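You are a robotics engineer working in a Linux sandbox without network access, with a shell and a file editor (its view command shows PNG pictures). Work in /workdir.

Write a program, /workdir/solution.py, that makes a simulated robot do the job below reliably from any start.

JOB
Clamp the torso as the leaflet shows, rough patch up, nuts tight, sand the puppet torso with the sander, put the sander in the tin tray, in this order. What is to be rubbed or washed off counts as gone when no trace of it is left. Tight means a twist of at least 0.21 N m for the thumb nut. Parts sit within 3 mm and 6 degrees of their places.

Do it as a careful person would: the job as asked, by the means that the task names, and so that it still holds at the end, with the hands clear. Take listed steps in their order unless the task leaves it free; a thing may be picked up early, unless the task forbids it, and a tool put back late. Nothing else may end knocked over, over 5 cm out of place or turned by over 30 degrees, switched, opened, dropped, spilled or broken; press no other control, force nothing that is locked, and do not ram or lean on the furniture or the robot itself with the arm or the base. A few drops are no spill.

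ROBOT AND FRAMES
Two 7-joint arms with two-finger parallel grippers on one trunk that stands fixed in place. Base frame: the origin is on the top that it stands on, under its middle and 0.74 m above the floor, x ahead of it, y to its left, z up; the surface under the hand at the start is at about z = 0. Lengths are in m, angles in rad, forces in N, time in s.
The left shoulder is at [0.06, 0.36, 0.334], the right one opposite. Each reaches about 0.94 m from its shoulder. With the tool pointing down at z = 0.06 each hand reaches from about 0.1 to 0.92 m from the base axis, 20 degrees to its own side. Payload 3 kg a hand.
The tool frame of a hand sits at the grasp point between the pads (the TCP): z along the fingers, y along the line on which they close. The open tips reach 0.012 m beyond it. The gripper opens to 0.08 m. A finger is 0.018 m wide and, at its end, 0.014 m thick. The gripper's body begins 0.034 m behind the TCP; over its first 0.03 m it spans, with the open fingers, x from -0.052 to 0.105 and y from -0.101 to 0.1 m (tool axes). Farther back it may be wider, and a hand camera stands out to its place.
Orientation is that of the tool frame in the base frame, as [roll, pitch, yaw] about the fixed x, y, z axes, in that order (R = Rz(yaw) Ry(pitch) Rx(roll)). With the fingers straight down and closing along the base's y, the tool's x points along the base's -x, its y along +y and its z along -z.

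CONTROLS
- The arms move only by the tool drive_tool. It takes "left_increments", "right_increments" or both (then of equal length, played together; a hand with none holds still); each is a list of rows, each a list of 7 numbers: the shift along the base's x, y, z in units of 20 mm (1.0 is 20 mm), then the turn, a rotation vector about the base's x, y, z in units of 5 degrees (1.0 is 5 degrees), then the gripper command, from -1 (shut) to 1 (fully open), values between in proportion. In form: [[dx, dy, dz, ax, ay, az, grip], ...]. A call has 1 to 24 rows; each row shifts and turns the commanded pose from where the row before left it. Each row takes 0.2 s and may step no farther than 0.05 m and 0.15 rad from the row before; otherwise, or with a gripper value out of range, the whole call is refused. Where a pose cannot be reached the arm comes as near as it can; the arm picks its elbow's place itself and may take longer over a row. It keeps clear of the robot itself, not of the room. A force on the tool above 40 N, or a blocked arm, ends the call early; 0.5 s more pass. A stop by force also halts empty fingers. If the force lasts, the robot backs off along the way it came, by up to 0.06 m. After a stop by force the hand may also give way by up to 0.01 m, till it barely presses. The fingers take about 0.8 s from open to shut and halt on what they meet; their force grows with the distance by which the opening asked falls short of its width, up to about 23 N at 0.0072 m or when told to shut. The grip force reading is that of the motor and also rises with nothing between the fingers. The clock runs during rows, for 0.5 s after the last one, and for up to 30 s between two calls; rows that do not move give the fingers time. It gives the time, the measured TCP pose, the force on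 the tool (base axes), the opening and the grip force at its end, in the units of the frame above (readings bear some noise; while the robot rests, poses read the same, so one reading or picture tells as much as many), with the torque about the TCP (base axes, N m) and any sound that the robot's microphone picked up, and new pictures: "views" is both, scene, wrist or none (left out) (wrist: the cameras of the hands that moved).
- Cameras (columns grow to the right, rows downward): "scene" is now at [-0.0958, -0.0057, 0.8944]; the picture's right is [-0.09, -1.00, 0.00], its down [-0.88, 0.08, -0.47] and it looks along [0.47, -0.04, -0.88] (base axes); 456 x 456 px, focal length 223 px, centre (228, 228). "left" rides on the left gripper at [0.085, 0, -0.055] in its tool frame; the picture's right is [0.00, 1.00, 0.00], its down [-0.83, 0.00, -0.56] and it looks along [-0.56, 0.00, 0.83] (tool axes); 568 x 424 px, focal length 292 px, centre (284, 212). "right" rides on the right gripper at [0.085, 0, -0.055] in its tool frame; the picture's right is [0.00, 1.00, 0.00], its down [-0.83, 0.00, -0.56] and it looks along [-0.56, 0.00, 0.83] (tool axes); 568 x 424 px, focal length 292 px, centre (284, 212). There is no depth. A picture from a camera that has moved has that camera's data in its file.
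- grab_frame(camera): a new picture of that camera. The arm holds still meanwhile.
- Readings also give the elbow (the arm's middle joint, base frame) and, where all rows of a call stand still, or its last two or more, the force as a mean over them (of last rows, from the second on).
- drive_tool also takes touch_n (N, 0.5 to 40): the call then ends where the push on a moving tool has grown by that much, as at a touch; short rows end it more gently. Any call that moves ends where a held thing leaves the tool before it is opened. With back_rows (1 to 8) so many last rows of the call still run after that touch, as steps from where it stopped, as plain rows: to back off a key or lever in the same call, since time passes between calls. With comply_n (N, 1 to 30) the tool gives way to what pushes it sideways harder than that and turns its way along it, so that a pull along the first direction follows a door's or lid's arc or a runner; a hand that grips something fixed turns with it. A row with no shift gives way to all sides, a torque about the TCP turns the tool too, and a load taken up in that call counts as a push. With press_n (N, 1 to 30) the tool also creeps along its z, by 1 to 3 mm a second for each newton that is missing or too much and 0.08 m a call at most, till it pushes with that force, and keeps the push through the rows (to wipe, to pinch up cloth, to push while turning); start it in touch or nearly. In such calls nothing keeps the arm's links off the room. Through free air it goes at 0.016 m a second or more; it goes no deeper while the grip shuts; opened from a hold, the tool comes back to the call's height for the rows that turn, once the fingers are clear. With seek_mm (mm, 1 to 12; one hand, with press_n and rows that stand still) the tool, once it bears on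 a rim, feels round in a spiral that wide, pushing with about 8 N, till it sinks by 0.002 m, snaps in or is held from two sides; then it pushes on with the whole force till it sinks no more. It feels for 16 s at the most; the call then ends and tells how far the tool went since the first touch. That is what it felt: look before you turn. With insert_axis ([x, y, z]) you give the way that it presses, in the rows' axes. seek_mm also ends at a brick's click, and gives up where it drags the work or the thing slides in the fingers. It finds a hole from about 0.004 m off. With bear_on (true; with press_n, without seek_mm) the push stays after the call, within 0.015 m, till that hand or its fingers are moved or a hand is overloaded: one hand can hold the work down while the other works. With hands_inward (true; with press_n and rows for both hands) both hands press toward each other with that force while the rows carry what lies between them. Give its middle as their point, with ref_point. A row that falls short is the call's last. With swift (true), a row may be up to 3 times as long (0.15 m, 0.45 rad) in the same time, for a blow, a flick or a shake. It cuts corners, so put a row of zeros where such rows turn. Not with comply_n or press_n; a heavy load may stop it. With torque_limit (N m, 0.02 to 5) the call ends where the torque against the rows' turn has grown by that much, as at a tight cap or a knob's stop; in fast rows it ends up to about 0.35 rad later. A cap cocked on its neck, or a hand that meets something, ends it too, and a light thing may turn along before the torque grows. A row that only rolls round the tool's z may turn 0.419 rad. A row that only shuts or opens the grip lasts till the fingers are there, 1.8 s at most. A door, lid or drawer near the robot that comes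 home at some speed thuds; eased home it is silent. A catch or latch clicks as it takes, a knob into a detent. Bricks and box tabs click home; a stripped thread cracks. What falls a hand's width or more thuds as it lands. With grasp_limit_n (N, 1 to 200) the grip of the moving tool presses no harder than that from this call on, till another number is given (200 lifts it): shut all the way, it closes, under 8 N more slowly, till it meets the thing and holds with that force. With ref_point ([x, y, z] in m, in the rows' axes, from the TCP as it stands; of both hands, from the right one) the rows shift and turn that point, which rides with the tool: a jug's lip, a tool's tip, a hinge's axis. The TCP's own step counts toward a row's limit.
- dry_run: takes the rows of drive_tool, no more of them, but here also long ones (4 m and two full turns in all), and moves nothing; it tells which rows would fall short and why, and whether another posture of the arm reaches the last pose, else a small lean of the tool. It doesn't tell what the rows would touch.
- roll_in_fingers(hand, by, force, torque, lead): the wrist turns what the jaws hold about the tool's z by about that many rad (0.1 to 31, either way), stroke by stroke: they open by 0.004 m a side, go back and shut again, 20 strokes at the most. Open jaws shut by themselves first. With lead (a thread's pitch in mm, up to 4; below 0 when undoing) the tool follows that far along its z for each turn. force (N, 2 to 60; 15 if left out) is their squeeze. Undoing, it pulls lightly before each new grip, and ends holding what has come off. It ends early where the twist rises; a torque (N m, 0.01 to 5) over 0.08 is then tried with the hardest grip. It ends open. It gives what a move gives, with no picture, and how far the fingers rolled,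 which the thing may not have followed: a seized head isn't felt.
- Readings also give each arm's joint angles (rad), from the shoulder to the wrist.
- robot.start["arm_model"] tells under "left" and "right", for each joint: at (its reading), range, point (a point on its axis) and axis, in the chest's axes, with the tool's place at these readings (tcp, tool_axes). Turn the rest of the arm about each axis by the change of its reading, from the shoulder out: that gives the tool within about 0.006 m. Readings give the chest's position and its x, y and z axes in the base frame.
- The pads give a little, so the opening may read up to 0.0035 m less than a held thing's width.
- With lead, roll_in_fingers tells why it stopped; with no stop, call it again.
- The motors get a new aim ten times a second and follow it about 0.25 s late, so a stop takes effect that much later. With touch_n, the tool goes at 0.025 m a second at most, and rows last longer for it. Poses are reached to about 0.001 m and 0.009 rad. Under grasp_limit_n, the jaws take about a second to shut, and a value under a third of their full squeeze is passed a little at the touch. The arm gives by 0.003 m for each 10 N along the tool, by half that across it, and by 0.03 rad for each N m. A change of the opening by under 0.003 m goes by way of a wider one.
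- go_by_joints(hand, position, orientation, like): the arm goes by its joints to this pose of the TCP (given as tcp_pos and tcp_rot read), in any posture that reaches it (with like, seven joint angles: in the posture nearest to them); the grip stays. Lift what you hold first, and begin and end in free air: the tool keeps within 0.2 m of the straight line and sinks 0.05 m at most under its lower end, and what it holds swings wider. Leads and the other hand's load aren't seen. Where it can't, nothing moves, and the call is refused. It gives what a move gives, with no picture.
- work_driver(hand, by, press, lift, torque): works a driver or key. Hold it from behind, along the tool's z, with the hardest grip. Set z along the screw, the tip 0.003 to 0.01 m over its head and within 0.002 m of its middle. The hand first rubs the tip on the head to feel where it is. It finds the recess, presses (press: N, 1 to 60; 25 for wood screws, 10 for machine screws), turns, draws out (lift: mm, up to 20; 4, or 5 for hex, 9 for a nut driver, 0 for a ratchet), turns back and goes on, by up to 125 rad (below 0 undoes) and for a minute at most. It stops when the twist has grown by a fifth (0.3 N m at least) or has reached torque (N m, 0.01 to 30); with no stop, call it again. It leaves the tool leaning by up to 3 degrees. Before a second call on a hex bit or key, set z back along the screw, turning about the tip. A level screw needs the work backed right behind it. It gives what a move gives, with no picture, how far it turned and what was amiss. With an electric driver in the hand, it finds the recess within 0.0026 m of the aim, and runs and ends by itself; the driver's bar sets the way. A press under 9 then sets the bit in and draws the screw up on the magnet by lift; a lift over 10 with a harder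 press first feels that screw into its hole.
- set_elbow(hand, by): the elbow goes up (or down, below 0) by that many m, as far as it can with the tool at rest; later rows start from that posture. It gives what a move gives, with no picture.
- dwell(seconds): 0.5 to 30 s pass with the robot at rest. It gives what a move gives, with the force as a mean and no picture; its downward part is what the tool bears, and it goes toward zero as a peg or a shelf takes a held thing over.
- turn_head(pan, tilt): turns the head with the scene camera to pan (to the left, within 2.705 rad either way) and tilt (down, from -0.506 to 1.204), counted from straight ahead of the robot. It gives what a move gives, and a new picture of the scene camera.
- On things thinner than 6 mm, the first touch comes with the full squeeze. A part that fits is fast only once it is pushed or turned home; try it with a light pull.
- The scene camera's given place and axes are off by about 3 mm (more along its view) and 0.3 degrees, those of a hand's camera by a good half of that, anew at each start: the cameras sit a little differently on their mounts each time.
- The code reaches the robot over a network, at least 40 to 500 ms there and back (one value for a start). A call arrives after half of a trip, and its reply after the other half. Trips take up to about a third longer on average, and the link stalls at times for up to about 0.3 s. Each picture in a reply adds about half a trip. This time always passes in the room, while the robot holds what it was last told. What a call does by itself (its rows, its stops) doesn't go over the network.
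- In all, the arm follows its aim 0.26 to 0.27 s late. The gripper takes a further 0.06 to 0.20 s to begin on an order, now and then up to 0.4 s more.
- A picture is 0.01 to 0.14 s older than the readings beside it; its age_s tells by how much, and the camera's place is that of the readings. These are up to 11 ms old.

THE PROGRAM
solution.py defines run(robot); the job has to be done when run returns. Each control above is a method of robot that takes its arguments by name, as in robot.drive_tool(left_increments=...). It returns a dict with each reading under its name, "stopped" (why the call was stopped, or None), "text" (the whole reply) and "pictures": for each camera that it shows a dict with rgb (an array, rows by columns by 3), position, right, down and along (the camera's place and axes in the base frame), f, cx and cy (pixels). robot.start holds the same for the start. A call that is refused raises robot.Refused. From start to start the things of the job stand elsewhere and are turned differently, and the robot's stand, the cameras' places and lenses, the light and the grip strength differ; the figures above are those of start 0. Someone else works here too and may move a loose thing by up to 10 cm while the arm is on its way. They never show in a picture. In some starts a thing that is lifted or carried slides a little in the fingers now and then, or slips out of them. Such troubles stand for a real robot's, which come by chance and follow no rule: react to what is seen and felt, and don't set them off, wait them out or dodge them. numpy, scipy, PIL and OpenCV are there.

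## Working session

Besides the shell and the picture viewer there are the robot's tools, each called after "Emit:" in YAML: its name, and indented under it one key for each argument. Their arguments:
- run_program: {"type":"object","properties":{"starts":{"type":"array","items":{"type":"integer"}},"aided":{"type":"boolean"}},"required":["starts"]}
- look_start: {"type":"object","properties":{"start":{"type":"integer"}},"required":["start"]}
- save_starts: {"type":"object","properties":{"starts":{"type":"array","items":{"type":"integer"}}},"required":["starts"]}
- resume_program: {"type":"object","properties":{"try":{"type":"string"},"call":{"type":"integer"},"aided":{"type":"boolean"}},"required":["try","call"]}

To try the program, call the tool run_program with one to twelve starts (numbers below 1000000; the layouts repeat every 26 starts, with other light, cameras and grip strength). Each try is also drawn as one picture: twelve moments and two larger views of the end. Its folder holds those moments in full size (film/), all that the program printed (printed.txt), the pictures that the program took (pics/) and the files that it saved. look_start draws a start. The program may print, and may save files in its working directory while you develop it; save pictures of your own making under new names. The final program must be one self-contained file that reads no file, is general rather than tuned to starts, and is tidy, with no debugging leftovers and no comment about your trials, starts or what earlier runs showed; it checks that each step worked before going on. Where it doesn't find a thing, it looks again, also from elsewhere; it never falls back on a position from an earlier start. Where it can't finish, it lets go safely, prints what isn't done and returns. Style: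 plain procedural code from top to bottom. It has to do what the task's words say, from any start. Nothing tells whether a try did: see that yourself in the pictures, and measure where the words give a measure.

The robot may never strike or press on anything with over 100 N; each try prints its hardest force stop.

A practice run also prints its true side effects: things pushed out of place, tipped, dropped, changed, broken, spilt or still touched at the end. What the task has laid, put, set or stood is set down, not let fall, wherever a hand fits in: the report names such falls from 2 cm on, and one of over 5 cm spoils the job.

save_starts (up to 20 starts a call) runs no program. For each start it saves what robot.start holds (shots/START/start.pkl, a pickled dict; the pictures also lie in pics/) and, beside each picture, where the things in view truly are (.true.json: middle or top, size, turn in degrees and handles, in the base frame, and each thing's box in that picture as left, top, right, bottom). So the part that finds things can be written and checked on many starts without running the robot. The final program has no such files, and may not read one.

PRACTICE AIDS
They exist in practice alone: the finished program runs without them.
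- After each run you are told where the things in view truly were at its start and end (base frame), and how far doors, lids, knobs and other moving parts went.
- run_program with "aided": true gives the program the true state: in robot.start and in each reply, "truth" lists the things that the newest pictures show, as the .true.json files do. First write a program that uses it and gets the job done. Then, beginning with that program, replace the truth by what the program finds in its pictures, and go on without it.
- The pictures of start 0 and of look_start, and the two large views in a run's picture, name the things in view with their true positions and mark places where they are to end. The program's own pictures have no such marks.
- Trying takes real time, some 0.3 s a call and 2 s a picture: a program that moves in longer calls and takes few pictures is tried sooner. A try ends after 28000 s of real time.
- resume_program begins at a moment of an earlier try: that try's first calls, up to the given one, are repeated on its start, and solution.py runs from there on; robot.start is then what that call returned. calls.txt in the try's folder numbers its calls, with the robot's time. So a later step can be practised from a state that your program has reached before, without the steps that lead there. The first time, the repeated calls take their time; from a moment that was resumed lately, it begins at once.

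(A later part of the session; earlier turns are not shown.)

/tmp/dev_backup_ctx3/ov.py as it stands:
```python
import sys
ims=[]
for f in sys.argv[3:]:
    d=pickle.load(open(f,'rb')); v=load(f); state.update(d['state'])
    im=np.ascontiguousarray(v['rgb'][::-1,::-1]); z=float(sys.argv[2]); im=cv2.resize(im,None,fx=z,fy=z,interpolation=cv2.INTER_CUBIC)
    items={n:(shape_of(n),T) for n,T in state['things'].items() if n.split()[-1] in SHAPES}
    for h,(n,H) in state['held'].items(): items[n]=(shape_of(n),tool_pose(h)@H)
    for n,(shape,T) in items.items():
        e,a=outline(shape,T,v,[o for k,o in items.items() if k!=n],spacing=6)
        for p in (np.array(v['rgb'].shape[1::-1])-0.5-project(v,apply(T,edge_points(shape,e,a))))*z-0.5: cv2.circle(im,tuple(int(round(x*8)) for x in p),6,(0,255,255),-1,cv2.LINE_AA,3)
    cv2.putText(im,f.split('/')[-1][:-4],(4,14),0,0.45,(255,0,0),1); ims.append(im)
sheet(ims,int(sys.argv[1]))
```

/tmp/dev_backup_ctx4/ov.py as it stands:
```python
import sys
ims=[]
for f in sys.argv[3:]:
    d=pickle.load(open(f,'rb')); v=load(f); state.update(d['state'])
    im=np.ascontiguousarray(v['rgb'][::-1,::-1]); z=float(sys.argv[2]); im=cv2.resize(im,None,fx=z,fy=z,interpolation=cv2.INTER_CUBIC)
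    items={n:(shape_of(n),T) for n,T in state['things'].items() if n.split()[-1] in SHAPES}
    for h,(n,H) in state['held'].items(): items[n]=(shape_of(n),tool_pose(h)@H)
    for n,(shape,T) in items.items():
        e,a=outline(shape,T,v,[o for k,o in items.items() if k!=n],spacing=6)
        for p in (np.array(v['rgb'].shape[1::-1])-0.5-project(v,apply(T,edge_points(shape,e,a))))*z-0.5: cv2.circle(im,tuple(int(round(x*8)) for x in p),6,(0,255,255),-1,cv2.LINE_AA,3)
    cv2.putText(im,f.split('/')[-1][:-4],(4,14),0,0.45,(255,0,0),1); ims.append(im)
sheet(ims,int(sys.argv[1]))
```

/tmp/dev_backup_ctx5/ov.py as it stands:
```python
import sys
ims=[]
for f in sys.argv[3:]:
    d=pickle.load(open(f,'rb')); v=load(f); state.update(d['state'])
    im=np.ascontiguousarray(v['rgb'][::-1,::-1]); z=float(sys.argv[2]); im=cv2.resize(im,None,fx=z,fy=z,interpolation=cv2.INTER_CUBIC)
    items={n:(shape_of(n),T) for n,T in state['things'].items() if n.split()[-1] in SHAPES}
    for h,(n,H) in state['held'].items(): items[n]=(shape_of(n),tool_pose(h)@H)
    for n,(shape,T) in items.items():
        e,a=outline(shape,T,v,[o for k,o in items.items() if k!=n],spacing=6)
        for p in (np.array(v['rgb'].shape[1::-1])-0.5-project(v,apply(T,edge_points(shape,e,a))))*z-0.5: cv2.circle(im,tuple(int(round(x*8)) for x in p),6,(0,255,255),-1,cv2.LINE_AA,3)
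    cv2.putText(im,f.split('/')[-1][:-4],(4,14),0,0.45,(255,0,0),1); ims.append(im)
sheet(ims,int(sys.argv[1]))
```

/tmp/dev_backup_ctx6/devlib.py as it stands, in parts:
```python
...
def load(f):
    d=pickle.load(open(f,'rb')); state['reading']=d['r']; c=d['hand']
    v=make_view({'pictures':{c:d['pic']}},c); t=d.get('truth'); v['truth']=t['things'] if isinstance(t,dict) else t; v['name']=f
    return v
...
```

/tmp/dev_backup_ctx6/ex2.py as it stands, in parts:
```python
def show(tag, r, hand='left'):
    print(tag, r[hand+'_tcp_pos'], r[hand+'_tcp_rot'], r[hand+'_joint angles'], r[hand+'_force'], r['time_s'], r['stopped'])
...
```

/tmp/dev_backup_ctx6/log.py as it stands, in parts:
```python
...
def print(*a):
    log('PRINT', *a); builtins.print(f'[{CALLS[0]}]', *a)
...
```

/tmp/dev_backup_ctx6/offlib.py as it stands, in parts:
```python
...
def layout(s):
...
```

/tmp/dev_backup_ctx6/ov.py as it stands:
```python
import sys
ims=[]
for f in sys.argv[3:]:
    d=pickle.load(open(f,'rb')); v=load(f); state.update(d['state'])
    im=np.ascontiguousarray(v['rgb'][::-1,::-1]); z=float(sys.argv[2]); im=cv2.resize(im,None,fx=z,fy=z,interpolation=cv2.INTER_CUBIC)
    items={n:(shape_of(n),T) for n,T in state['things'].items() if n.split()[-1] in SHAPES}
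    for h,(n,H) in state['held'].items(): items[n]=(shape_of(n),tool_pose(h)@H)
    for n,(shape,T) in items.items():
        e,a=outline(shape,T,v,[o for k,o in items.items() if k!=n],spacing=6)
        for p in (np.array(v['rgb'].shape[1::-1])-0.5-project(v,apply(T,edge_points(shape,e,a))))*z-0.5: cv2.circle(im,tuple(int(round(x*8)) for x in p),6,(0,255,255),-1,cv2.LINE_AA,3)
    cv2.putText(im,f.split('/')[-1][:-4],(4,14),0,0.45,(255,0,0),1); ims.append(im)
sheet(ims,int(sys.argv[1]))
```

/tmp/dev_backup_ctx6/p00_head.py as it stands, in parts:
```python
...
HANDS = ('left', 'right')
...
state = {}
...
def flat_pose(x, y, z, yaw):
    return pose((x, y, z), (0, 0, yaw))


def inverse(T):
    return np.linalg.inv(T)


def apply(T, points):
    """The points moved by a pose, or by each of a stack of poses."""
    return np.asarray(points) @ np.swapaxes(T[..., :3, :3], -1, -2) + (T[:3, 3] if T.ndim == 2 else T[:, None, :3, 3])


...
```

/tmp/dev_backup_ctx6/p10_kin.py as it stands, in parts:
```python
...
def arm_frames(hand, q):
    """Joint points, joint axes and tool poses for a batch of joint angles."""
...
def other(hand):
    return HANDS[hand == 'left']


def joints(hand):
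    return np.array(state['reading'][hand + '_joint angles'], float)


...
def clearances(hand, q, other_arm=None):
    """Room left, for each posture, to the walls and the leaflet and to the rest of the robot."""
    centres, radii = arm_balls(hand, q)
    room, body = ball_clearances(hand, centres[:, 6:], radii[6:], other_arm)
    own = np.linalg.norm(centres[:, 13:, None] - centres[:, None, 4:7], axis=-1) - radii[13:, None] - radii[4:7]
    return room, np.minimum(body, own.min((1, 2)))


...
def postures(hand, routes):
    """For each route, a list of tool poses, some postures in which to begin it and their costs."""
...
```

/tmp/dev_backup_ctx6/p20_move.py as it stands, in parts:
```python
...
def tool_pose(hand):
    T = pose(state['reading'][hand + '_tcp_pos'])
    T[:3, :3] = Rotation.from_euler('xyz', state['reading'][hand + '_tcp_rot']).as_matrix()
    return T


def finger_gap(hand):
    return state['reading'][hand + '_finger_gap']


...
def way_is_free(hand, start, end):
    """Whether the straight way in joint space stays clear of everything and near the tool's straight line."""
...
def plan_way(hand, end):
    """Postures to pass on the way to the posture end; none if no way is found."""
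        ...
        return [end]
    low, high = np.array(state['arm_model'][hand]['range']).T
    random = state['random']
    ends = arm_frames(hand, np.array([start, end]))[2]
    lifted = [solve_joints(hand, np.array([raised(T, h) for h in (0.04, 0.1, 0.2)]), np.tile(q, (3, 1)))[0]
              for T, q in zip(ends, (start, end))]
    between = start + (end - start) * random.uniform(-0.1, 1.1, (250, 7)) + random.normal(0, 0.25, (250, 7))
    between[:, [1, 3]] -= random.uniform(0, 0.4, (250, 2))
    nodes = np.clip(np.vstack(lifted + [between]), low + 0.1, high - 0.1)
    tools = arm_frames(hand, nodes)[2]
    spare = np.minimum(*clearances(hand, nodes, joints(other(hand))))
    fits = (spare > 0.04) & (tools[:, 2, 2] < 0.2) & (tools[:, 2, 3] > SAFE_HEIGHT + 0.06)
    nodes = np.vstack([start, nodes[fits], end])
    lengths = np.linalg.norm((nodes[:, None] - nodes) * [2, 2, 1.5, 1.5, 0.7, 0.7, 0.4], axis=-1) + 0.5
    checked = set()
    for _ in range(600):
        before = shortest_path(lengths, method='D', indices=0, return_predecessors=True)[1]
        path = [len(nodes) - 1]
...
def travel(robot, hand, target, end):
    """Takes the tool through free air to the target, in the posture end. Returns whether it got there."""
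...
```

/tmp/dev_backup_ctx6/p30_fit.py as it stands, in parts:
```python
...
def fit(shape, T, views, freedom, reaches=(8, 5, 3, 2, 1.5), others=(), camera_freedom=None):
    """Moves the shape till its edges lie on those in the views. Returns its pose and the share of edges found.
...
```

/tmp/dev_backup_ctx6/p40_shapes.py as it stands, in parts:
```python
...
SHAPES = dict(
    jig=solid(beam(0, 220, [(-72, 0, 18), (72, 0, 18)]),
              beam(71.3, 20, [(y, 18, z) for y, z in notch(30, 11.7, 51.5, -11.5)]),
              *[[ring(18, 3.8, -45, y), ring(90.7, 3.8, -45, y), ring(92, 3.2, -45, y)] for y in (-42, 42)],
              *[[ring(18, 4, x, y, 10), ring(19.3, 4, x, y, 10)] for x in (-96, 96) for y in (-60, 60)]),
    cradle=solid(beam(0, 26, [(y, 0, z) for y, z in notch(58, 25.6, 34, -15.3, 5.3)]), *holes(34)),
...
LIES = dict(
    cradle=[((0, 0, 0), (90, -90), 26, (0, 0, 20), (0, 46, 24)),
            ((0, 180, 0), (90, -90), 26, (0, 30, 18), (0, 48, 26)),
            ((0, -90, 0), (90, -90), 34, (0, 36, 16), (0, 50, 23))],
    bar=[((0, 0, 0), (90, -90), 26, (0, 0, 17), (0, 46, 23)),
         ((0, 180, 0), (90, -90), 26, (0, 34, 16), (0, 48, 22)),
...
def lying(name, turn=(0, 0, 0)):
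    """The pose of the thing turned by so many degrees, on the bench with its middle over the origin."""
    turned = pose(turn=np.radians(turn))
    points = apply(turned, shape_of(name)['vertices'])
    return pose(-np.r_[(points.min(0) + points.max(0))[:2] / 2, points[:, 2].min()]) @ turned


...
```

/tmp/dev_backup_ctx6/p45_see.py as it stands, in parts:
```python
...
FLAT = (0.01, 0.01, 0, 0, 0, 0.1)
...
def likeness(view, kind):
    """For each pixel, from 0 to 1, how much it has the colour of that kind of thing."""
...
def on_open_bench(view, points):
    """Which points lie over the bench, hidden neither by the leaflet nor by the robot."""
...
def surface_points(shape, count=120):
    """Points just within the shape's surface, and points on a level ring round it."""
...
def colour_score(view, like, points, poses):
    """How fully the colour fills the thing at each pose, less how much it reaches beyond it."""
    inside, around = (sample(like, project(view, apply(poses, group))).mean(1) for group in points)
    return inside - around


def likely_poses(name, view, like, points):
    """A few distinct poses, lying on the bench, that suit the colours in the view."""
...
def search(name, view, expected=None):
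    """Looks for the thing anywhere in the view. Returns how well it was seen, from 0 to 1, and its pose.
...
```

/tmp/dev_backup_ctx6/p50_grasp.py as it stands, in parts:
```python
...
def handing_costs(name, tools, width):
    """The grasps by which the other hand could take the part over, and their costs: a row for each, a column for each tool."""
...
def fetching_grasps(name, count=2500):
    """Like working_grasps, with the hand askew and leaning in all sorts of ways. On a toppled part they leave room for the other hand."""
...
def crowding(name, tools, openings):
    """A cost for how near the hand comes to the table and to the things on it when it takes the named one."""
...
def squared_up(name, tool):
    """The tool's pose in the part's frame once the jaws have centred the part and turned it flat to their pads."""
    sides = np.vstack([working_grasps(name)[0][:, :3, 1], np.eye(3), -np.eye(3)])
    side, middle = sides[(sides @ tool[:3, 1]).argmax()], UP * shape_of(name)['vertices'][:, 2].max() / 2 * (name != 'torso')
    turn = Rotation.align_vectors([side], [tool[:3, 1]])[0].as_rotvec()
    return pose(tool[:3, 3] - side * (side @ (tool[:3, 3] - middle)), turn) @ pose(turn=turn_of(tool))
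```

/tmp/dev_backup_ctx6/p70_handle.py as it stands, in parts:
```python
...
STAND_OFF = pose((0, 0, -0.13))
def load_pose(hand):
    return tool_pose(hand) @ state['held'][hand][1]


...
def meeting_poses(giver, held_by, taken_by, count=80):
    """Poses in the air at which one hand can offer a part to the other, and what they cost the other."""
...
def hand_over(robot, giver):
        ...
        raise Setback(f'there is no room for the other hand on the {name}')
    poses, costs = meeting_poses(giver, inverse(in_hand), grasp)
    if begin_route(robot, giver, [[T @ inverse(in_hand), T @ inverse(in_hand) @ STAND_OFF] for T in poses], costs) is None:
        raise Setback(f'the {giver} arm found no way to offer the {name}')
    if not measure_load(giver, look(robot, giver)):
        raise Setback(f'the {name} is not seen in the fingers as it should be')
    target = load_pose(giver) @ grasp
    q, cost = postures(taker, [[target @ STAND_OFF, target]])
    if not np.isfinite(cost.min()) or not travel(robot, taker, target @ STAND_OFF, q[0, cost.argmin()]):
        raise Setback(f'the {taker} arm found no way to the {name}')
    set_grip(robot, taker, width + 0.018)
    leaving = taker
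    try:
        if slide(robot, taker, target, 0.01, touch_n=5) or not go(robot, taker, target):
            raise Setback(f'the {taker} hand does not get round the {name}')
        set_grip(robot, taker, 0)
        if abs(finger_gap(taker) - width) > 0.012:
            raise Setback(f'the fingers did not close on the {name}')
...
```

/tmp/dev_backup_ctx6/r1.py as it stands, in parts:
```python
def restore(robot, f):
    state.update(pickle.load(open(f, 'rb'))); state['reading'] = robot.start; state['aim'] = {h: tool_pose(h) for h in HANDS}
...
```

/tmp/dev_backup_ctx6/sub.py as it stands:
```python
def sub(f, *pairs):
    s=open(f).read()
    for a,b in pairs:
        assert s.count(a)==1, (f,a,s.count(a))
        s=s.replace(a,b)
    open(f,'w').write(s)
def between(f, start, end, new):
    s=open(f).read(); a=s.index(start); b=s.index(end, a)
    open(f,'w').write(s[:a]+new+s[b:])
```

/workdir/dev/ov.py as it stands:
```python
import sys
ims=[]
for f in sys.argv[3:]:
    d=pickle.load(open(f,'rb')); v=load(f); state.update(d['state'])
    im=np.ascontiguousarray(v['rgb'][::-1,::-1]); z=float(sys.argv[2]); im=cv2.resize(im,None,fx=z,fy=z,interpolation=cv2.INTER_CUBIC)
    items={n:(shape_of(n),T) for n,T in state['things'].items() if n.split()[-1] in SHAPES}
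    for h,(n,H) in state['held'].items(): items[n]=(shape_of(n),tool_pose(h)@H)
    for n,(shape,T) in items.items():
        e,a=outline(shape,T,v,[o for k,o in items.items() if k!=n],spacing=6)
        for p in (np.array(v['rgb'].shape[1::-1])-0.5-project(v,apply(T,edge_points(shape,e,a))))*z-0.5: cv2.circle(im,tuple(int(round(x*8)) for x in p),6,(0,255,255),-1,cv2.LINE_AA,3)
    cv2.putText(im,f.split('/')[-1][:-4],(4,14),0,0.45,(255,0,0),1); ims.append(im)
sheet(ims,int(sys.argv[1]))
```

```bash
cd /workdir && cat mk.sh; cat dev/offlib.py | head -70; grep "^\[\(57[1-9]\|58[0-9]\)\]" runs/054_start17/log.txt | grep -v "n=1 cost" | cut -c1-200;  grep "^\[\(13[6-9]\|14[01]\)\]" runs/054_start17/log.txt | cut -c1-200
```

```text
#!/bin/bash
# mk.sh test.py : parts + devlib + test, run offline
cd /workdir; cat dev/p[0-8]*.py dev/devlib.py dev/offlib.py "$1" > /tmp/t_$$.py; shift; python3 /tmp/t_$$.py "$@"; rm /tmp/t_$$.py
TT=pickle.load(open('dev/TT.pk','rb'))
TRUE={'cradle':'waist cradle','bar':'clamp bar','torso':'puppet torso','nut':'thumb nut','sander':'sander','tray':'tin tray'}
def true_poses(truth,name):
    out=[]
    for t in truth:
        if t['name']==TRUE[name.split()[-1]]:
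            z=t['centre'][2] if name=='torso' else t['foot_top_z'][0]
            out.append(flat_pose(t['centre'][0],t['centre'][1],z,np.radians(t['yaw']+(30 if 'nut' in name else 0))))
    return out
def show(T): return f'{T[:3,3]*1000} rot {np.degrees(turn_of(T))}'
def layout(s):
    st=pickle.load(open(f'shots/{s}/start.pkl','rb'))
    state.update(arm_model=st['arm_model'],reading=st,opening={h:0.08 for h in HANDS},held={},things={},disturbed=set(),**{'failed grasps':[],'refused postures':{h:[] for h in HANDS}},working='left',random=np.random.default_rng(0),resting={h:FOLDED for h in HANDS})
    L=[t for t in TT[s] if t['name']=='leaflet'][0]
    F=flat_pose(L['centre'][0],L['centre'][1],0,np.radians(L['yaw']))@pose((0,-0.0965,0))
    state['leaflet']=F
    state['edges']=[(apply(F,(0,0.195,0)),-F[:3,1]),(apply(F,(0.54,0,0)),-F[:3,0])]
    choose_resting_postures()
    return st
def restore(f):
    """state as it was at a saved view"""
    state['disturbed']=set(); d=os.path.dirname(f); s=sorted(glob.glob(d+'/state*.pk'),key=lambda x:int(x.split('state')[-1][:-3]))[-1]
    state['refused postures']={h:[] for h in HANDS}; state.update(pickle.load(open(s,'rb'))); v=load(f); state.update(pickle.load(open(f,'rb'))['state']); return v
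[571] v078 right
[571] rough_area 3.0 [([0.197, 0.057, 0.038], -140.0)]
[571]    lie [0. 1. 0.] 0.96 T
[571] search torso 0.96 [198.2  56.9  38.4] r[  32.4 -104.3 -100.4] err [ 1.2 -0.1  0.4] yaw -140/-140.0 tilt 90/90
[572]   go_by r  [177.7  41.1 102.6] F [ 0.3 -0.2 -0.5] gap 65.2  
[574] v079 right
[574]    lie [0. 1. 0.] 0.88 T
[574] search torso 0.88 [198.3  56.8  38.4] r[  32.  -104.4  -99.9] err [ 1.3 -0.2  0.4] yaw -140/-140.0 tilt 90/90
[575]   drive r {'touch_n': 6} [177.   39.1  56.7] F [-0.2 -0.4 -0.7] gap 65.2  
[576]   go_by r  [178.3  38.9  57.7] F [0.  0.  0.5] gap 65.2  
[577]   drive r  [178.1  38.9  57.6] F [0.  0.1 0.9] gap 47.1  
[578]   drive r  [179.7  43.4 178.3] F [ 0.2 -0.2 -2. ] gap 46.5  
[580] v080 right
[580] load torso True 51 0.99 moved [ 1.   1.5 -0.1] r[ 5.  -4.  -0.9] err [0.2 0.3 0.5] yaw -142/-142.0 tilt 86/87
[580] handing_costs inf
[580] PRINT Setback in "upright torso": there is no room for the other hand on the torso
[580] best_grasp torso n=2 cost inf left
[580] best_grasp torso n=2 cost inf left
[580] best_grasp torso n=2 cost inf left
[580] best_grasp torso n=2 cost inf left
[580] best_grasp torso n=2 cost inf left
[580] best_grasp torso n=2 cost inf left
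[580] best_grasp torso n=2 cost inf left
[580] best_grasp torso n=2 cost inf left
[583] v081 right
[583] load torso True 2 0.96 moved [-0.4 -0.2  0.4] r[0.2 0.3 0.1] err [0.8 0.4 0.1] yaw -118/-118.0 tilt 90/91
[584]   go_by r  [215.5 131.4  82.3] F [-0.3 -0.4  3.5] gap 46.3  
[585]   drive r {'touch_n': 3} [215.3 131.1  82.5] F [-0.6  0.4  0.5] gap 46.3 stopped in row 2 (right hand): TOUCH 
[585] PRINT Setback in "upright torso": the place to set it down is not free
[585] ===== end t 1186.5 cpu 197
[136] v019 right
[136] load cradle True 2 1.0 moved [ 0.2  1.  -0.7] r[-0.6 -0.2 -0.4] err [ 0.8 -1.1 -0.2] yaw 119/119.0 tilt 179/179
[136] handing_costs 0.0
[141] v020 right
[141] load cradle True 51 1.0 moved [-1.5 -2.  -0.5] r[-0.   0.3  0.3] err [ 1.5 -0.3 -0.2] yaw -3/-3.0 tilt 97/97
[141] PRINT Setback in "topple cradle 1": the left arm found no way to the cradle
[141] ===== upright cradle t 316.5 cpu 39
```

```bash
cd /workdir && python3 -c "
import pickle,numpy as np
s=pickle.load(open('runs/050_start17/state29.pk','rb'))
for k,T in s['things'].items(): print(k,(T[:3,3]*1000).round(),np.degrees(np.arctan2(T[1,0],T[0,0])).round())
"; ./mk.sh dev/ov.py 2 1 runs/054_start17/v015.pkl runs/054_start17/v016.pkl runs/054_start17/v081.pkl runs/054_start17/v020.pkl; grep "^\[\(10[0-9]\|11[0-4]\)\]" runs/054_start17/log.txt | grep -v best_gr | cut -c1-200
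```

```text
jig [284. -92.   0.] -54.0
cradle [128.  -7.   0.] 105.0
bar [ 362. -292.    0.] -23.0
sander [ 458. -242.    0.] 86.0
tray [ 512. -417.    0.] -80.0
torso [219. 234.  23.] 89.0
first nut [ 280. -259.    0.] -3.0
second nut [ 541. -307.    0.] 43.0
[104] v015 left
[104] load cradle True 2 1.0 moved [ 3.1 -0.2 -0.6] r[-0.1 -0.1  0.2] err [-2.   1.2  0.3] yaw 56/56.0 tilt 180/180
[105]   go_by l  [237.8  71.4  46.6] F [-0.4 -2.1  3.7] gap 25.8  UNLIKE [ 0.9  0.2  0.1  2.9 -0.1  0.1  0.5] [ 0.5 -0.3  0.6  2.9  0.3  0.5  0.2]
[106]   drive l {'touch_n': 3} [238.8  71.2  43. ] F [ 0.6  0.9 -0.1] gap 25.8 stopped in row 3 (left hand): TOUCH 
[106] PRINT Setback in "topple cradle 1": the place to set it down is not free
[107]   drive l  [238.   70.8 146.8] F [ 0.  -0.1 -0.3] gap 25.8  
[110] v016 left
[110] load cradle True 51 1.0 moved [ 1.5  0.9 -0.4] r[-0.2  5.9 -0.1] err [-3.2 -1.1  0.9] yaw 121/121.0 tilt 174/174
[111]   go_by l  [255.7  92.8  45.2] F [-0.4 -0.4 -0.3] gap 25.8  UNLIKE [ 1.4  0.2 -0.5  2.9 -0.1  0.   1.6] [ 0.8 -0.2  0.2  2.9  0.1  0.4  1.4]
[112]   drive l {'touch_n': 3} [256.1  91.6  20.8] F [-0.1 -0.9 -0.4] gap 25.8 stopped in row 10 (left hand): TOUCH 
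[113]   drive l  [256.   92.6  21. ] F [ 1.  -0.2 -0.1] gap 39.9  
[114]   drive l  [255.   95.  142.7] F [ 0.5  0.8 -0.3] gap 39.9  
[114] handing_costs 0.0
[114] handing_costs 0.0
[114] handing_costs 0.0
```

View /workdir/v/a.png

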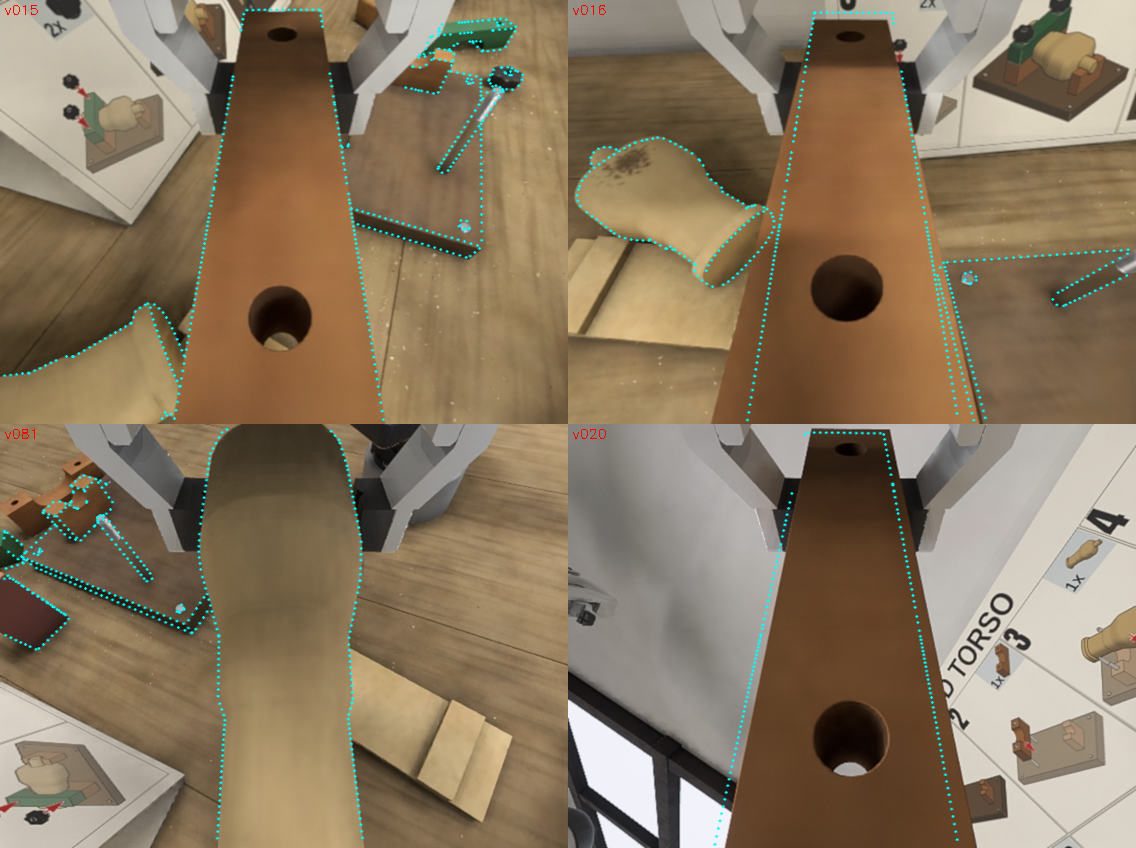

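```bash
cd /workdir && cat > /tmp/rest.py <<'E'
import pickle,numpy as np,glob,re
TT=pickle.load(open('dev/TT.pk','rb'))
for d in sorted(glob.glob('runs/0[345]*_start*')):
    fs=sorted(glob.glob(d+'/state*.pk'),key=lambda x:int(x.split('state')[-1][:-3]))
    if len(fs)<8: continue
    s=int(d.split('start')[-1])%26
    st=pickle.load(open(fs[1],'rb'))
    r=[t for t in TT[s] if t['name']=='torso rest']; t=[t for t in TT[s] if t['name']=='puppet torso']
    T=st['things'].get('rest')
    print(d[5:], r[0]['centre'] if r else None, r[0]['yaw'] if r else '', 'torso', t[0]['centre'] if t else None, t[0]['yaw'] if t else '', None if T is None else ((T[:2,3]-r[0]['centre'][:2])*1000).round() if r else 'found')
E
python3 /tmp/rest.py
```

```text
035_start10 [0.481, 0.307, 0.014] -92.0 torso [0.481, 0.306, 0.031] -92.0 [2. 1.]
035_start11 [0.534, 0.28, 0.014] -115.0 torso [0.477, 0.324, 0.024] 132.0 [ 1. -0.]
035_start6 [0.439, 0.248, 0.014] -131.0 torso [0.429, 0.239, 0.03] 121.0 [-0.  2.]
035_start8 [0.519, 0.047, 0.014] -84.0 torso [0.574, 0.123, 0.024] 112.0 [-2.  1.]
035_start9 [0.517, 0.235, 0.014] -81.0 torso [0.504, 0.254, 0.032] -91.0 [-2.  2.]
040_start12 [0.212, 0.22, 0.014] -28.0 torso [0.202, 0.238, 0.032] 5.0 [-0.  0.]
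040_start2 [0.211, 0.214, 0.014] -71.0 torso [0.239, 0.307, 0.025] 125.0 [3. 1.]
040_start7 [0.114, 0.17, 0.014] -90.0 torso [0.114, 0.169, 0.031] -90.0 [1. 0.]
040_start9 [0.517, 0.235, 0.014] -81.0 torso [0.504, 0.254, 0.032] -91.0 [-2.  2.]
042_start0 [0.419, 0.272, 0.014] -96.0 torso [0.419, 0.271, 0.031] -96.0 [0. 7.]
050_start13 [0.477, 0.175, 0.014] -95.0 torso [0.459, 0.263, 0.029] 119.0 [-2. -1.]
050_start15 [0.521, 0.303, 0.014] -126.0 torso [0.59, 0.379, 0.025] -22.0 [-3. -3.]
050_start16 [0.475, 0.14, 0.014] -100.0 torso [0.475, 0.139, 0.031] -100.0 [-1.  0.]
050_start17 [0.173, 0.187, 0.014] -63.0 torso [0.219, 0.233, 0.024] 89.0 None
050_start18 [0.542, 0.144, 0.014] -96.0 torso [0.612, 0.21, 0.024] -53.0 [2. 2.]
050_start19 [0.506, 0.257, 0.014] -99.0 torso [0.336, 0.295, 0.023] -139.0 [-2.  3.]
050_start20 [0.233, 0.226, 0.014] -83.0 torso [0.233, 0.226, 0.031] -83.0 [-0.  1.]
050_start21 [0.506, 0.186, 0.014] -99.0 torso [0.385, 0.282, 0.023] -138.0 [-1. -1.]
050_start22 [0.467, 0.325, 0.014] -78.0 torso [0.418, 0.409, 0.028] 90.0 [1. 2.]
050_start23 [0.195, 0.217, 0.014] -46.0 torso [0.158, 0.177, 0.028] 17.0 [-0.  2.]
050_start24 [0.226, 0.189, 0.014] -54.0 torso [0.06, 0.172, 0.023] -177.0 [ 1. -1.]
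052_start0 [0.419, 0.272, 0.014] -96.0 torso [0.419, 0.271, 0.031] -96.0 [0. 7.]
054_start17 [0.173, 0.187, 0.014] -63.0 torso [0.219, 0.233, 0.024] 89.0 None
```

```bash
cd /workdir && cat > dev/t44.py <<'E'
import time
for f in ('v020','v034'):
    v=restore(f'runs/054_start17/{f}.pkl')
    giver='right'; taker='left'
    name,in_hand=state['held'][giver]
    print(joints('left'),joints('right'), state['resting'])
    grasps,cost=handing_costs(name,inverse(in_hand)[None],finger_gap(giver)); grasp=grasps[cost.argmin()]
    target=load_pose(giver)@grasp
    print(show(target), show(tool_pose(giver)))
    q,cost=postures(taker,[[target@STAND_OFF,target]])
    print(np.round(np.sort(cost[0])[:8],1))
    for i in np.argsort(cost[0])[:6]:
        if np.isfinite(cost[0,i]):
            print(np.round(q[0,i],2), clearances(taker,q[0,i][None],joints(giver)), len(plan_way(taker,q[0,i])))
E
./mk.sh dev/t44.py
```

```text
[ 0.478 -0.298  0.005  1.349  0.002  2.091 -0.003] [ 0.229 -0.072 -0.072  2.456  1.497  1.471 -1.304] {'left': array([ 0.4857, -0.3   ,  0.    ,  1.35  ,  0.    ,  2.09  ,  0.    ]), 'right': array([-0.6 , -0.3 ,  0.  ,  1.35,  0.  ,  2.09,  0.  ])}
[ 400.0476 -104.7113  307.1963] rot [ 83.1981 -13.4821  31.5327] [470.4 -95.1 345.2] rot [-39.2886 119.03   109.8117]
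[1.8 1.8 2.7 inf inf inf inf inf]
[ 0.85 -0.14 -0.37  2.82  2.21  1.38  1.4 ] (array([0.0379]), array([0.0399])) 0
[ 0.35 -0.13  0.13  2.82  2.23  1.43  1.44] (array([0.0379]), array([0.0399])) 3
[ 2.56  0.29 -2.04  2.85  2.34  1.6   1.56] (array([0.0379]), array([0.0381])) 0
[ 0.476 -0.298  0.007  1.349  0.002  2.091 -0.003] [ 0.305 -0.215 -0.131  2.651  1.587  1.494 -1.674] {'left': array([ 0.4857, -0.3   ,  0.    ,  1.35  ,  0.    ,  2.09  ,  0.    ]), 'right': array([-0.6 , -0.3 ,  0.  ,  1.35,  0.  ,  2.09,  0.  ])}
[349.0347 -93.0582 284.9706] rot [ 85.7993 -30.8266  40.8279] [412.5 -93.9 349.1] rot [-49.9386 100.6224 103.5031]
[1.8 2.  2.7 7.1 inf inf inf inf]
[ 1.14 -0.32 -0.66  2.9   2.08  1.17  1.09] (array([0.0537]), array([0.0378])) 0
[ 0.37 -0.26  0.13  2.92  2.15  1.35  1.19] (array([0.0537]), array([0.0386])) 0
[-2.02  0.31  2.51  2.9   2.08  1.18  1.1 ] (array([0.0537]), array([0.0379])) 0
[ 2.62  0.56 -2.03  2.97  2.36  1.69  1.42] (array([0.0537]), array([0.0092])) 0
```

```bash
cd /workdir && grep "rest" runs/050_start17/log.txt | head; cat > dev/t45.py <<'E'
import time,sys
rng=np.random.default_rng(1)
bad=0;n=0
for s in [int(a) for a in sys.argv[1:]]:
    st=layout(s); out=[]
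    for giver in HANDS:
      for name,k in (('cradle',1),('bar',2),('sander',1)):
        taker=other(giver); lie=LIES[name][k]
        state['held']={}
        state['things']={name: flat_pose(0.35,0.1,0,0.7)@lying(name,lie[0])}
        tools,op,pen=fetching_grasps(name,300); pen=pen+crowding(name,state['things'][name]@tools,op)
        G=squared_up(name,tools[pen.argmin()]); state['things']={}
        in_hand=inverse(G); state['held']={giver:(name,in_hand)}
        state['reading']=dict(st); 
        for h in HANDS: state['reading'][h+'_joint angles']=state['resting'][h]
        grasps,cost=handing_costs(name,G[None],lie[2]/1000); grasp=grasps[cost.argmin()]
        poses,costs=meeting_poses(giver,G,grasp)
        q,c=postures(giver,[[T@G,T@G@STAND_OFF] for T in poses]); c=c+costs[:,None]
        i,j=np.unravel_index(c.argmin(),c.shape)
        w1=len(plan_way(giver,q[i,j]))
        state['reading'][giver+'_joint angles']=q[i,j]
        target=poses[i]@grasp
        q2,c2=postures(taker,[[target@STAND_OFF,target]])
        ws=[len(plan_way(taker,q2[0,m])) for m in np.argsort(c2[0])[:1] if np.isfinite(c2[0,m])]
        out.append(f'{c.min():.1f}/{poses[i][2,3]:.2f}:{w1}{ws}'); n+=1; bad+=(not w1 or not ws or not ws[0])
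    print(s,*out,flush=True)
print(bad,n)
E
(time ./mk.sh dev/t45.py 0 1 2 3 4 5 6 7 8 9 10 11 12) > /tmp/a.txt 2>&1 & (./mk.sh dev/t45.py 13 14 15 16 17 18 19 20 21 22 23 24 25) > /tmp/b.txt 2>&1; wait; cat /tmp/a.txt /tmp/b.txt
```

```text
0 2.4/0.21:1[2] 1.8/0.20:1[2] 2.4/0.23:1[1] 2.5/0.24:2[1] 1.7/0.20:1[1] 2.5/0.21:1[1]
1 3.5/0.25:2[3] 2.0/0.21:2[2] 3.7/0.28:2[2] 3.1/0.29:2[2] 1.9/0.20:2[1] 3.9/0.31:2[2]
2 3.5/0.25:2[3] 2.0/0.21:2[2] 3.7/0.28:2[2] 3.1/0.29:2[2] 1.9/0.20:2[1] 3.9/0.31:2[2]
3 2.4/0.24:1[0] 1.9/0.23:1[2] 2.5/0.23:1[0] 2.5/0.24:2[1] 1.9/0.24:2[1] 2.6/0.22:2[1]
4 3.5/0.25:2[3] 2.0/0.21:2[2] 3.7/0.28:2[2] 3.1/0.29:2[2] 1.9/0.20:2[1] 3.9/0.31:2[2]
5 3.0/0.25:2[2] 2.0/0.21:2[2] 3.0/0.26:2[2] 3.1/0.27:2[1] 2.1/0.23:1[2] 2.7/0.22:2[2]
6 2.4/0.24:1[2] 1.9/0.23:1[1] 2.4/0.25:1[1] 2.6/0.26:2[1] 1.8/0.22:2[1] 2.5/0.20:2[1]
7 3.0/0.25:2[2] 2.0/0.21:2[2] 3.4/0.27:2[2] 3.1/0.29:2[2] 1.9/0.20:2[1] 3.9/0.31:2[2]
8 2.4/0.20:1[2] 1.8/0.20:1[2] 2.4/0.23:1[1] 2.5/0.24:2[1] 1.7/0.20:1[1] 2.5/0.21:1[1]
9 2.4/0.21:1[2] 1.8/0.20:1[2] 2.4/0.23:1[2] 2.4/0.22:2[1] 1.9/0.24:1[1] 2.4/0.21:2[1]
10 2.4/0.24:1[2] 1.9/0.23:1[1] 2.4/0.25:1[1] 2.6/0.26:2[1] 1.8/0.22:2[1] 2.5/0.20:2[1]
11 2.4/0.24:1[2] 1.9/0.23:1[1] 2.4/0.25:1[1] 2.6/0.26:2[1] 1.8/0.22:2[1] 2.5/0.20:2[1]
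12 3.5/0.25:2[3] 2.0/0.21:2[2] 3.7/0.28:2[2] 3.1/0.29:2[2] 1.9/0.20:2[1] 3.9/0.31:2[2]
2 78

real	4m9.552s
user	3m48.063s
sys	0m17.904s
13 2.4/0.20:1[2] 1.8/0.20:1[2] 2.4/0.23:1[1] 2.5/0.24:2[1] 1.7/0.20:1[1] 2.5/0.21:1[1]
14 2.5/0.24:1[0] 1.9/0.23:1[2] 2.6/0.23:1[0] 2.5/0.24:2[1] 1.9/0.24:2[1] 2.6/0.28:2[1]
15 2.4/0.21:1[2] 1.8/0.20:1[2] 2.4/0.23:1[2] 2.4/0.22:2[1] 1.9/0.24:1[1] 2.4/0.21:2[1]
16 2.4/0.20:1[2] 1.8/0.20:1[2] 2.4/0.23:1[1] 2.5/0.24:2[1] 1.7/0.20:1[1] 2.5/0.21:1[1]
17 3.0/0.25:2[2] 2.0/0.21:2[2] 3.4/0.27:2[3] 3.2/0.27:2[2] 1.9/0.20:2[1] 3.9/0.31:2[2]
18 2.4/0.20:1[2] 1.8/0.20:1[2] 2.4/0.23:1[1] 2.5/0.24:2[1] 1.7/0.20:1[1] 2.5/0.21:1[1]
19 2.4/0.24:1[2] 1.9/0.23:1[1] 2.4/0.25:1[1] 2.6/0.26:2[1] 1.8/0.22:2[1] 2.5/0.20:2[1]
20 3.5/0.25:2[3] 2.0/0.21:2[2] 3.7/0.28:2[2] 3.1/0.29:2[2] 1.9/0.20:2[1] 3.9/0.31:2[2]
21 2.4/0.21:1[2] 1.8/0.20:1[2] 2.4/0.23:1[1] 2.5/0.24:2[1] 1.7/0.20:1[1] 2.5/0.21:1[1]
22 2.4/0.24:1[2] 1.9/0.20:1[2] 2.4/0.23:1[2] 2.4/0.22:2[1] 1.9/0.24:1[1] 2.4/0.21:2[1]
23 2.9/0.25:2[2] 2.0/0.21:2[2] 3.3/0.27:2[2] 3.1/0.27:2[2] 1.9/0.20:2[1] 3.9/0.31:2[2]
24 3.5/0.25:2[3] 2.0/0.21:2[2] 3.7/0.28:2[2] 3.1/0.29:2[2] 1.9/0.20:2[1] 3.9/0.31:2[2]
25 3.5/0.25:2[3] 2.0/0.21:2[2] 3.7/0.28:2[2] 3.1/0.29:2[2] 1.9/0.20:2[1] 3.9/0.31:2[2]
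2 78
```

```bash
cd /workdir && cat > /tmp/e1.py <<'E'
exec(open('dev/sub.py').read())
sub('dev/p20_move.py',
("""    nodes = np.clip(np.vstack(lifted + [between]), low + 0.1, high - 0.1)
""","""    nearby = [q + random.normal(0, 0.2, (40, 7)) for q in (start, end)]
    nodes = np.clip(np.vstack([*lifted, between, *nearby]), low + 0.1, high - 0.1)
"""))
sub('dev/p70_handle.py',
("""    if not np.isfinite(cost.min()) or not travel(robot, taker, target @ STAND_OFF, q[0, cost.argmin()]):
""","""    if not any(travel(robot, taker, target @ STAND_OFF, q[0, i]) for i in np.argsort(cost[0])[:6] if np.isfinite(cost[0, i])):
"""))
E
python3 /tmp/e1.py; ./mk.sh dev/t44.py > /tmp/a.txt & ./mk.sh dev/t45.py 3 14; wait; cat /tmp/a.txt; ./mk.sh dev/ov.py 3 1 runs/050_start17/v001.pkl runs/050_start17/v002.pkl runs/050_start17/v003.pkl; head -30 runs/050_start17/log.txt | cut -c1-150
```

```text
3 2.4/0.24:1[0] 2.0/0.20:1[1] 2.5/0.20:1[3] 2.5/0.26:2[1] 1.9/0.22:2[1] 2.5/0.21:2[1]
14 2.5/0.24:1[0] 2.1/0.27:2[0] 2.5/0.20:1[3] 2.7/0.20:2[1] 2.2/0.24:2[1] 2.5/0.23:2[1]
3 12
[ 0.478 -0.298  0.005  1.349  0.002  2.091 -0.003] [ 0.229 -0.072 -0.072  2.456  1.497  1.471 -1.304] {'left': array([ 0.4857, -0.3   ,  0.    ,  1.35  ,  0.    ,  2.09  ,  0.    ]), 'right': array([-0.6 , -0.3 ,  0.  ,  1.35,  0.  ,  2.09,  0.  ])}
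[ 400.0476 -104.7113  307.1963] rot [ 83.1981 -13.4821  31.5327] [470.4 -95.1 345.2] rot [-39.2886 119.03   109.8117]
[1.8 1.8 2.7 inf inf inf inf inf]
[ 0.85 -0.14 -0.37  2.82  2.21  1.38  1.4 ] (array([0.0379]), array([0.0399])) 3
[ 0.35 -0.13  0.13  2.82  2.23  1.43  1.44] (array([0.0379]), array([0.0399])) 0
[ 2.56  0.29 -2.04  2.85  2.34  1.6   1.56] (array([0.0379]), array([0.0381])) 0
[ 0.476 -0.298  0.007  1.349  0.002  2.091 -0.003] [ 0.305 -0.215 -0.131  2.651  1.587  1.494 -1.674] {'left': array([ 0.4857, -0.3   ,  0.    ,  1.35  ,  0.    ,  2.09  ,  0.    ]), 'right': array([-0.6 , -0.3 ,  0.  ,  1.35,  0.  ,  2.09,  0.  ])}
[349.0347 -93.0582 284.9706] rot [ 85.7993 -30.8266  40.8279] [412.5 -93.9 349.1] rot [-49.9386 100.6224 103.5031]
[1.8 2.  2.7 7.1 inf inf inf inf]
[ 1.14 -0.32 -0.66  2.9   2.08  1.17  1.09] (array([0.0537]), array([0.0378])) 0
[ 0.37 -0.26  0.13  2.92  2.15  1.35  1.19] (array([0.0537]), array([0.0386])) 0
[-2.02  0.31  2.51  2.9   2.08  1.18  1.1 ] (array([0.0537]), array([0.0379])) 0
[ 2.62  0.56 -2.03  2.97  2.36  1.69  1.42] (array([0.0537]), array([0.0092])) 0
[0] ===== find the things t 0.0 cpu 1
[6] v001 left
[11] v002 left
[17] v003 left
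[17] search jig 0.8 [283.6 -92.2   0. ] r[  0.    0.  -54.4] 
[17] search jig 0.48 [279.9 -83.9   0. ] r[  0.    0.  -54.2] 
[17] search jig 0.45 [281.  -84.8   0. ] r[  0.    0.  -54.1] 
[17] search cradle 0.94 [127.9  -7.    0. ] r[  0.    0.  105.1] 
[17] search bar 0.74 [ 362.2 -291.5    0. ] r[  0.    0.  -23.1] 
[17] search bar 0.74 [ 365.4 -293.4    0. ] r[  0.    0.  -23.5] 
[17] search sander 0.9 [ 458.4 -242.2    0. ] r[ 0.   0.  85.9] 
[17] search tray 0.88 [ 512.2 -416.5    0. ] r[  0.   0. -80.] 
[17] search tray 0.65 [ 513.4 -409.8    0. ] r[  0.    0.  101.2] 
[17] search torso 0.9 [219.1 233.9  22.6] r[ 0.1  2.3 89.1] 
[17] search first nut 0.93 [ 280.1 -259.     0. ] r[ 0.   0.  -3.4] 
[17] search second nut 0.9 [ 538.3 -306.3    0. ] r[  0.   0. -80.] 
[17] search second nut 1.0 [ 540.6 -306.9    0. ] r[ 0.   0.  43.5] 
[29] v004 right
[29] search jig 0.55 [286.2 -91.8   0. ] r[  0.    0.  -54.3] 
[29] ===== put the cradle on the studs t 61.6 cpu 19
[29] best_grasp cradle n=4 cost 2.4 right
[33] v005 right
[36] v006 right
[39] v007 right
[39] calibrate right 0.85 jig [286.3 -92.4   0. ] r[  0.    0.  -54.3] cam [-0.4 -1.  -0.5] r[-0.2 -0.1 -0. ]
[42]   drive r  [162.4   2.  160.7] F [0.6 0.2 0.5] gap 43.9  
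[44] v008 right
[44] search cradle 0.94 [129.4  -7.1   0. ] r[  0.    0.  105.2] err [ 0.4 -1.1  0. ] yaw 105/105.0 tilt 0/0
[45]   go_by r  [163.5   2.8  81. ] F [-0.2  0.6  0.1] gap 43.9  
[47] v009 right
```

View /workdir/v/a.png

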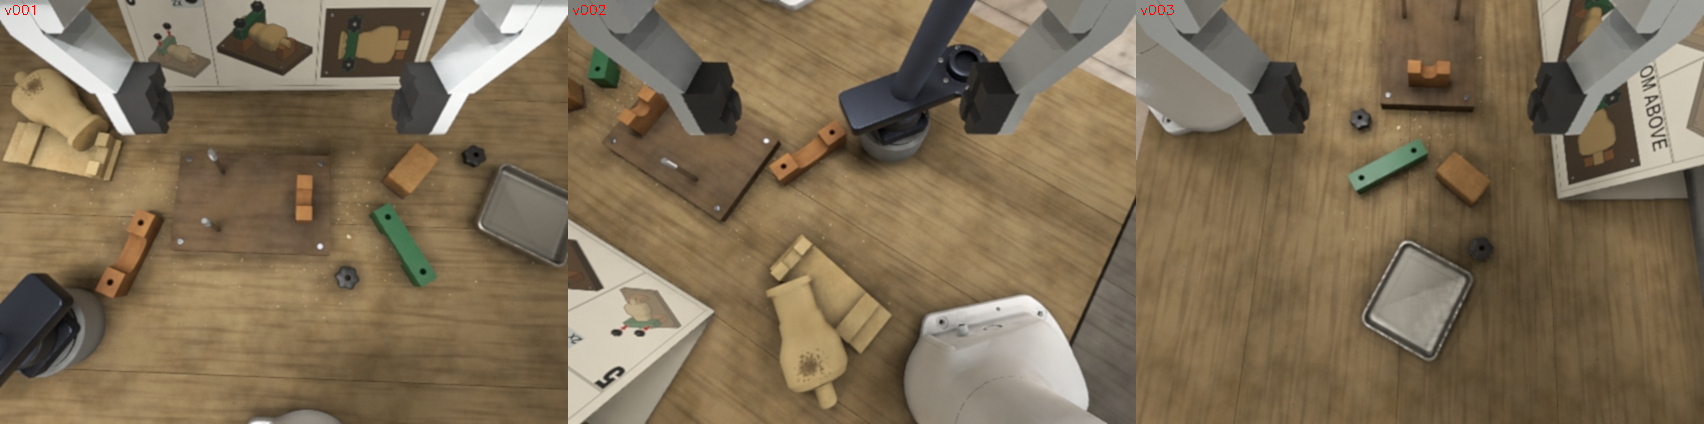

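```bash
cd /workdir && cat > dev/t46.py <<'E'
for f in ('v001','v002'):
    v=restore(f'runs/050_start17/{f}.pkl')
    state['things']=dict(pickle.load(open('runs/050_start17/state29.pk','rb'))['things'])
    like=likeness(v,'rest'); pts=surface_points(SHAPES['rest'])
    for yaw in (-63,117):
        T=flat_pose(0.173,0.187,0,np.radians(yaw))
        print(f,yaw,colour_score(v,like,pts,T[None]),fit(SHAPES['rest'],T,[v],FLAT,others=[(SHAPES['torso'],state['things']['torso'])])[1], on_open_bench(v,apply(T,pts[0])).mean())
    print([show(T) for T in likely_poses('rest',v,like,pts)])
    for k in range(3):
        r=search('rest',v); print(r[0],show(r[1]))
    cv2.imwrite(f'v/{f}.png',(like*255).astype(np.uint8))
E
./mk.sh dev/t46.py
cat > dev/t47.py <<'E'
v=restore(f'runs/054_start17/v034.pkl')
giver='right'; taker='left'
name,in_hand=state['held'][giver]
grasps,cost=handing_costs(name,inverse(in_hand)[None],finger_gap(giver)); grasp=grasps[cost.argmin()]
target=load_pose(giver)@grasp
q,cost=postures(taker,[[target@STAND_OFF,target]])
end=q[0,np.argsort(cost[0])[1]]; start=joints(taker)
print(show(arm_frames(taker,end)[2][0]), show(arm_frames(taker,start)[2][0]))
Q=np.linspace(start,end,20); tool=arm_frames(taker,Q)[2]
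print(np.round(clearances(taker,Q,joints(giver)),3)); print(np.round(tool[:,:3,3].T,2)); print(np.round(tool[:,2,2],2))
rng=np.random.default_rng(0)
for sg in (0.1,0.2,0.3):
    N=end+rng.normal(0,sg,(200,7)); low,high=np.array(state['arm_model'][taker]['range']).T; N=np.clip(N,low+.1,high-.1)
    t=arm_frames(taker,N)[2]; sp=np.minimum(*clearances(taker,N,joints(giver)))
    ok=(sp>0.04)&(t[:,2,2]<0.2)
    print(sg,(sp>0.04).mean(),ok.mean(),np.mean([way_is_free(taker,n,end) for n in N[ok]]),np.mean([way_is_free(taker,start,n) for n in N[ok]]))
print(low,high)
E
./mk.sh dev/t47.py
```

```text
v001 -63 [0.4665] 0.8223875 1.0
v001 117 [0.4042] 0.56383044 0.9916666666666667
['[201.0398 206.5191   0.    ] rot [  -0.       -0.     -100.7247]', '[169.2848 191.2484   0.    ] rot [  0.       0.     -63.5574]', '[216.7377 271.0054   0.    ] rot [ 0.      0.     94.2576]', '[197.2135 211.4      0.    ] rot [ 0.      0.     46.7956]', '[201.7742 205.1903   0.    ] rot [ 0.     0.    71.799]']
0.82398987 [172.0765 185.072    0.    ] rot [  0.       0.     -63.2043]
0.8227023 [172.0727 185.068    0.    ] rot [  0.       0.     -63.2071]
0.8233795 [172.0747 185.0443   0.    ] rot [  0.       0.     -63.2404]
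v002 -63 [0.5002] 0.8795707 1.0
v002 117 [0.3602] 0.69370556 1.0
['[227.3578 238.0546   0.    ] rot [ 0.      0.     90.9533]', '[228.0945 240.1991   0.    ] rot [  0.       0.     -88.7117]', '[226.9278 203.6255   0.    ] rot [  0.       0.     -84.6184]', '[227.4604 214.5855   0.    ] rot [  0.       0.     100.6624]', '[173.9716 187.0108   0.    ] rot [  0.      0.    -62.928]']
0.8798733 [172.5007 188.5998   0.    ] rot [  0.      0.    -63.214]
0.88382506 [172.5014 188.6036   0.    ] rot [  0.       0.     -63.2105]
0.27408025 [197.2721 252.6161   0.    ] rot [  -0.       -0.     -153.8894]
[335.0782  36.153  281.8596] rot [ 85.7993 -30.8266  40.8279] [383.918  189.0062 715.5111] rot [ -43.356  -174.6755   -0.0278]
[[0.045 0.055 0.066 0.059 0.05  0.041 0.033 0.026 0.02  0.016 0.014 0.013 0.014 0.018 0.024 0.032 0.039 0.023 0.039 0.054]
 [0.038 0.038 0.038 0.038 0.038 0.038 0.038 0.038 0.038 0.038 0.038 0.038 0.038 0.038 0.031 0.025 0.035 0.039 0.039 0.039]]
[[ 0.38  0.38  0.38  0.37  0.36  0.35  0.35  0.34  0.33  0.33  0.33  0.33  0.33  0.33  0.33  0.34  0.34  0.34  0.34  0.34]
 [ 0.19  0.16  0.13  0.11  0.09  0.06  0.05  0.03  0.01  0.   -0.01 -0.02 -0.02 -0.02 -0.02 -0.02 -0.01  0.    0.02  0.04]
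 [ 0.72  0.69  0.66  0.64  0.61  0.59  0.57  0.55  0.54  0.52  0.5   0.49  0.47  0.45  0.43  0.4   0.37  0.35  0.31  0.28]]
[-1.   -0.99 -0.97 -0.94 -0.89 -0.83 -0.76 -0.67 -0.58 -0.48 -0.38 -0.28 -0.18 -0.1  -0.03  0.02  0.05  0.06  0.05  0.02]
0.1 0.03 0.03 1.0 0.0
0.2 0.04 0.04 1.0 0.0
0.3 0.045 0.04 1.0 0.0
[-2.8623 -1.7279 -2.8623  0.1047 -2.8623 -0.576  -3.6477] [2.8623 1.7279 2.8623 3.0369 2.8623 3.1241 2.0769]
```

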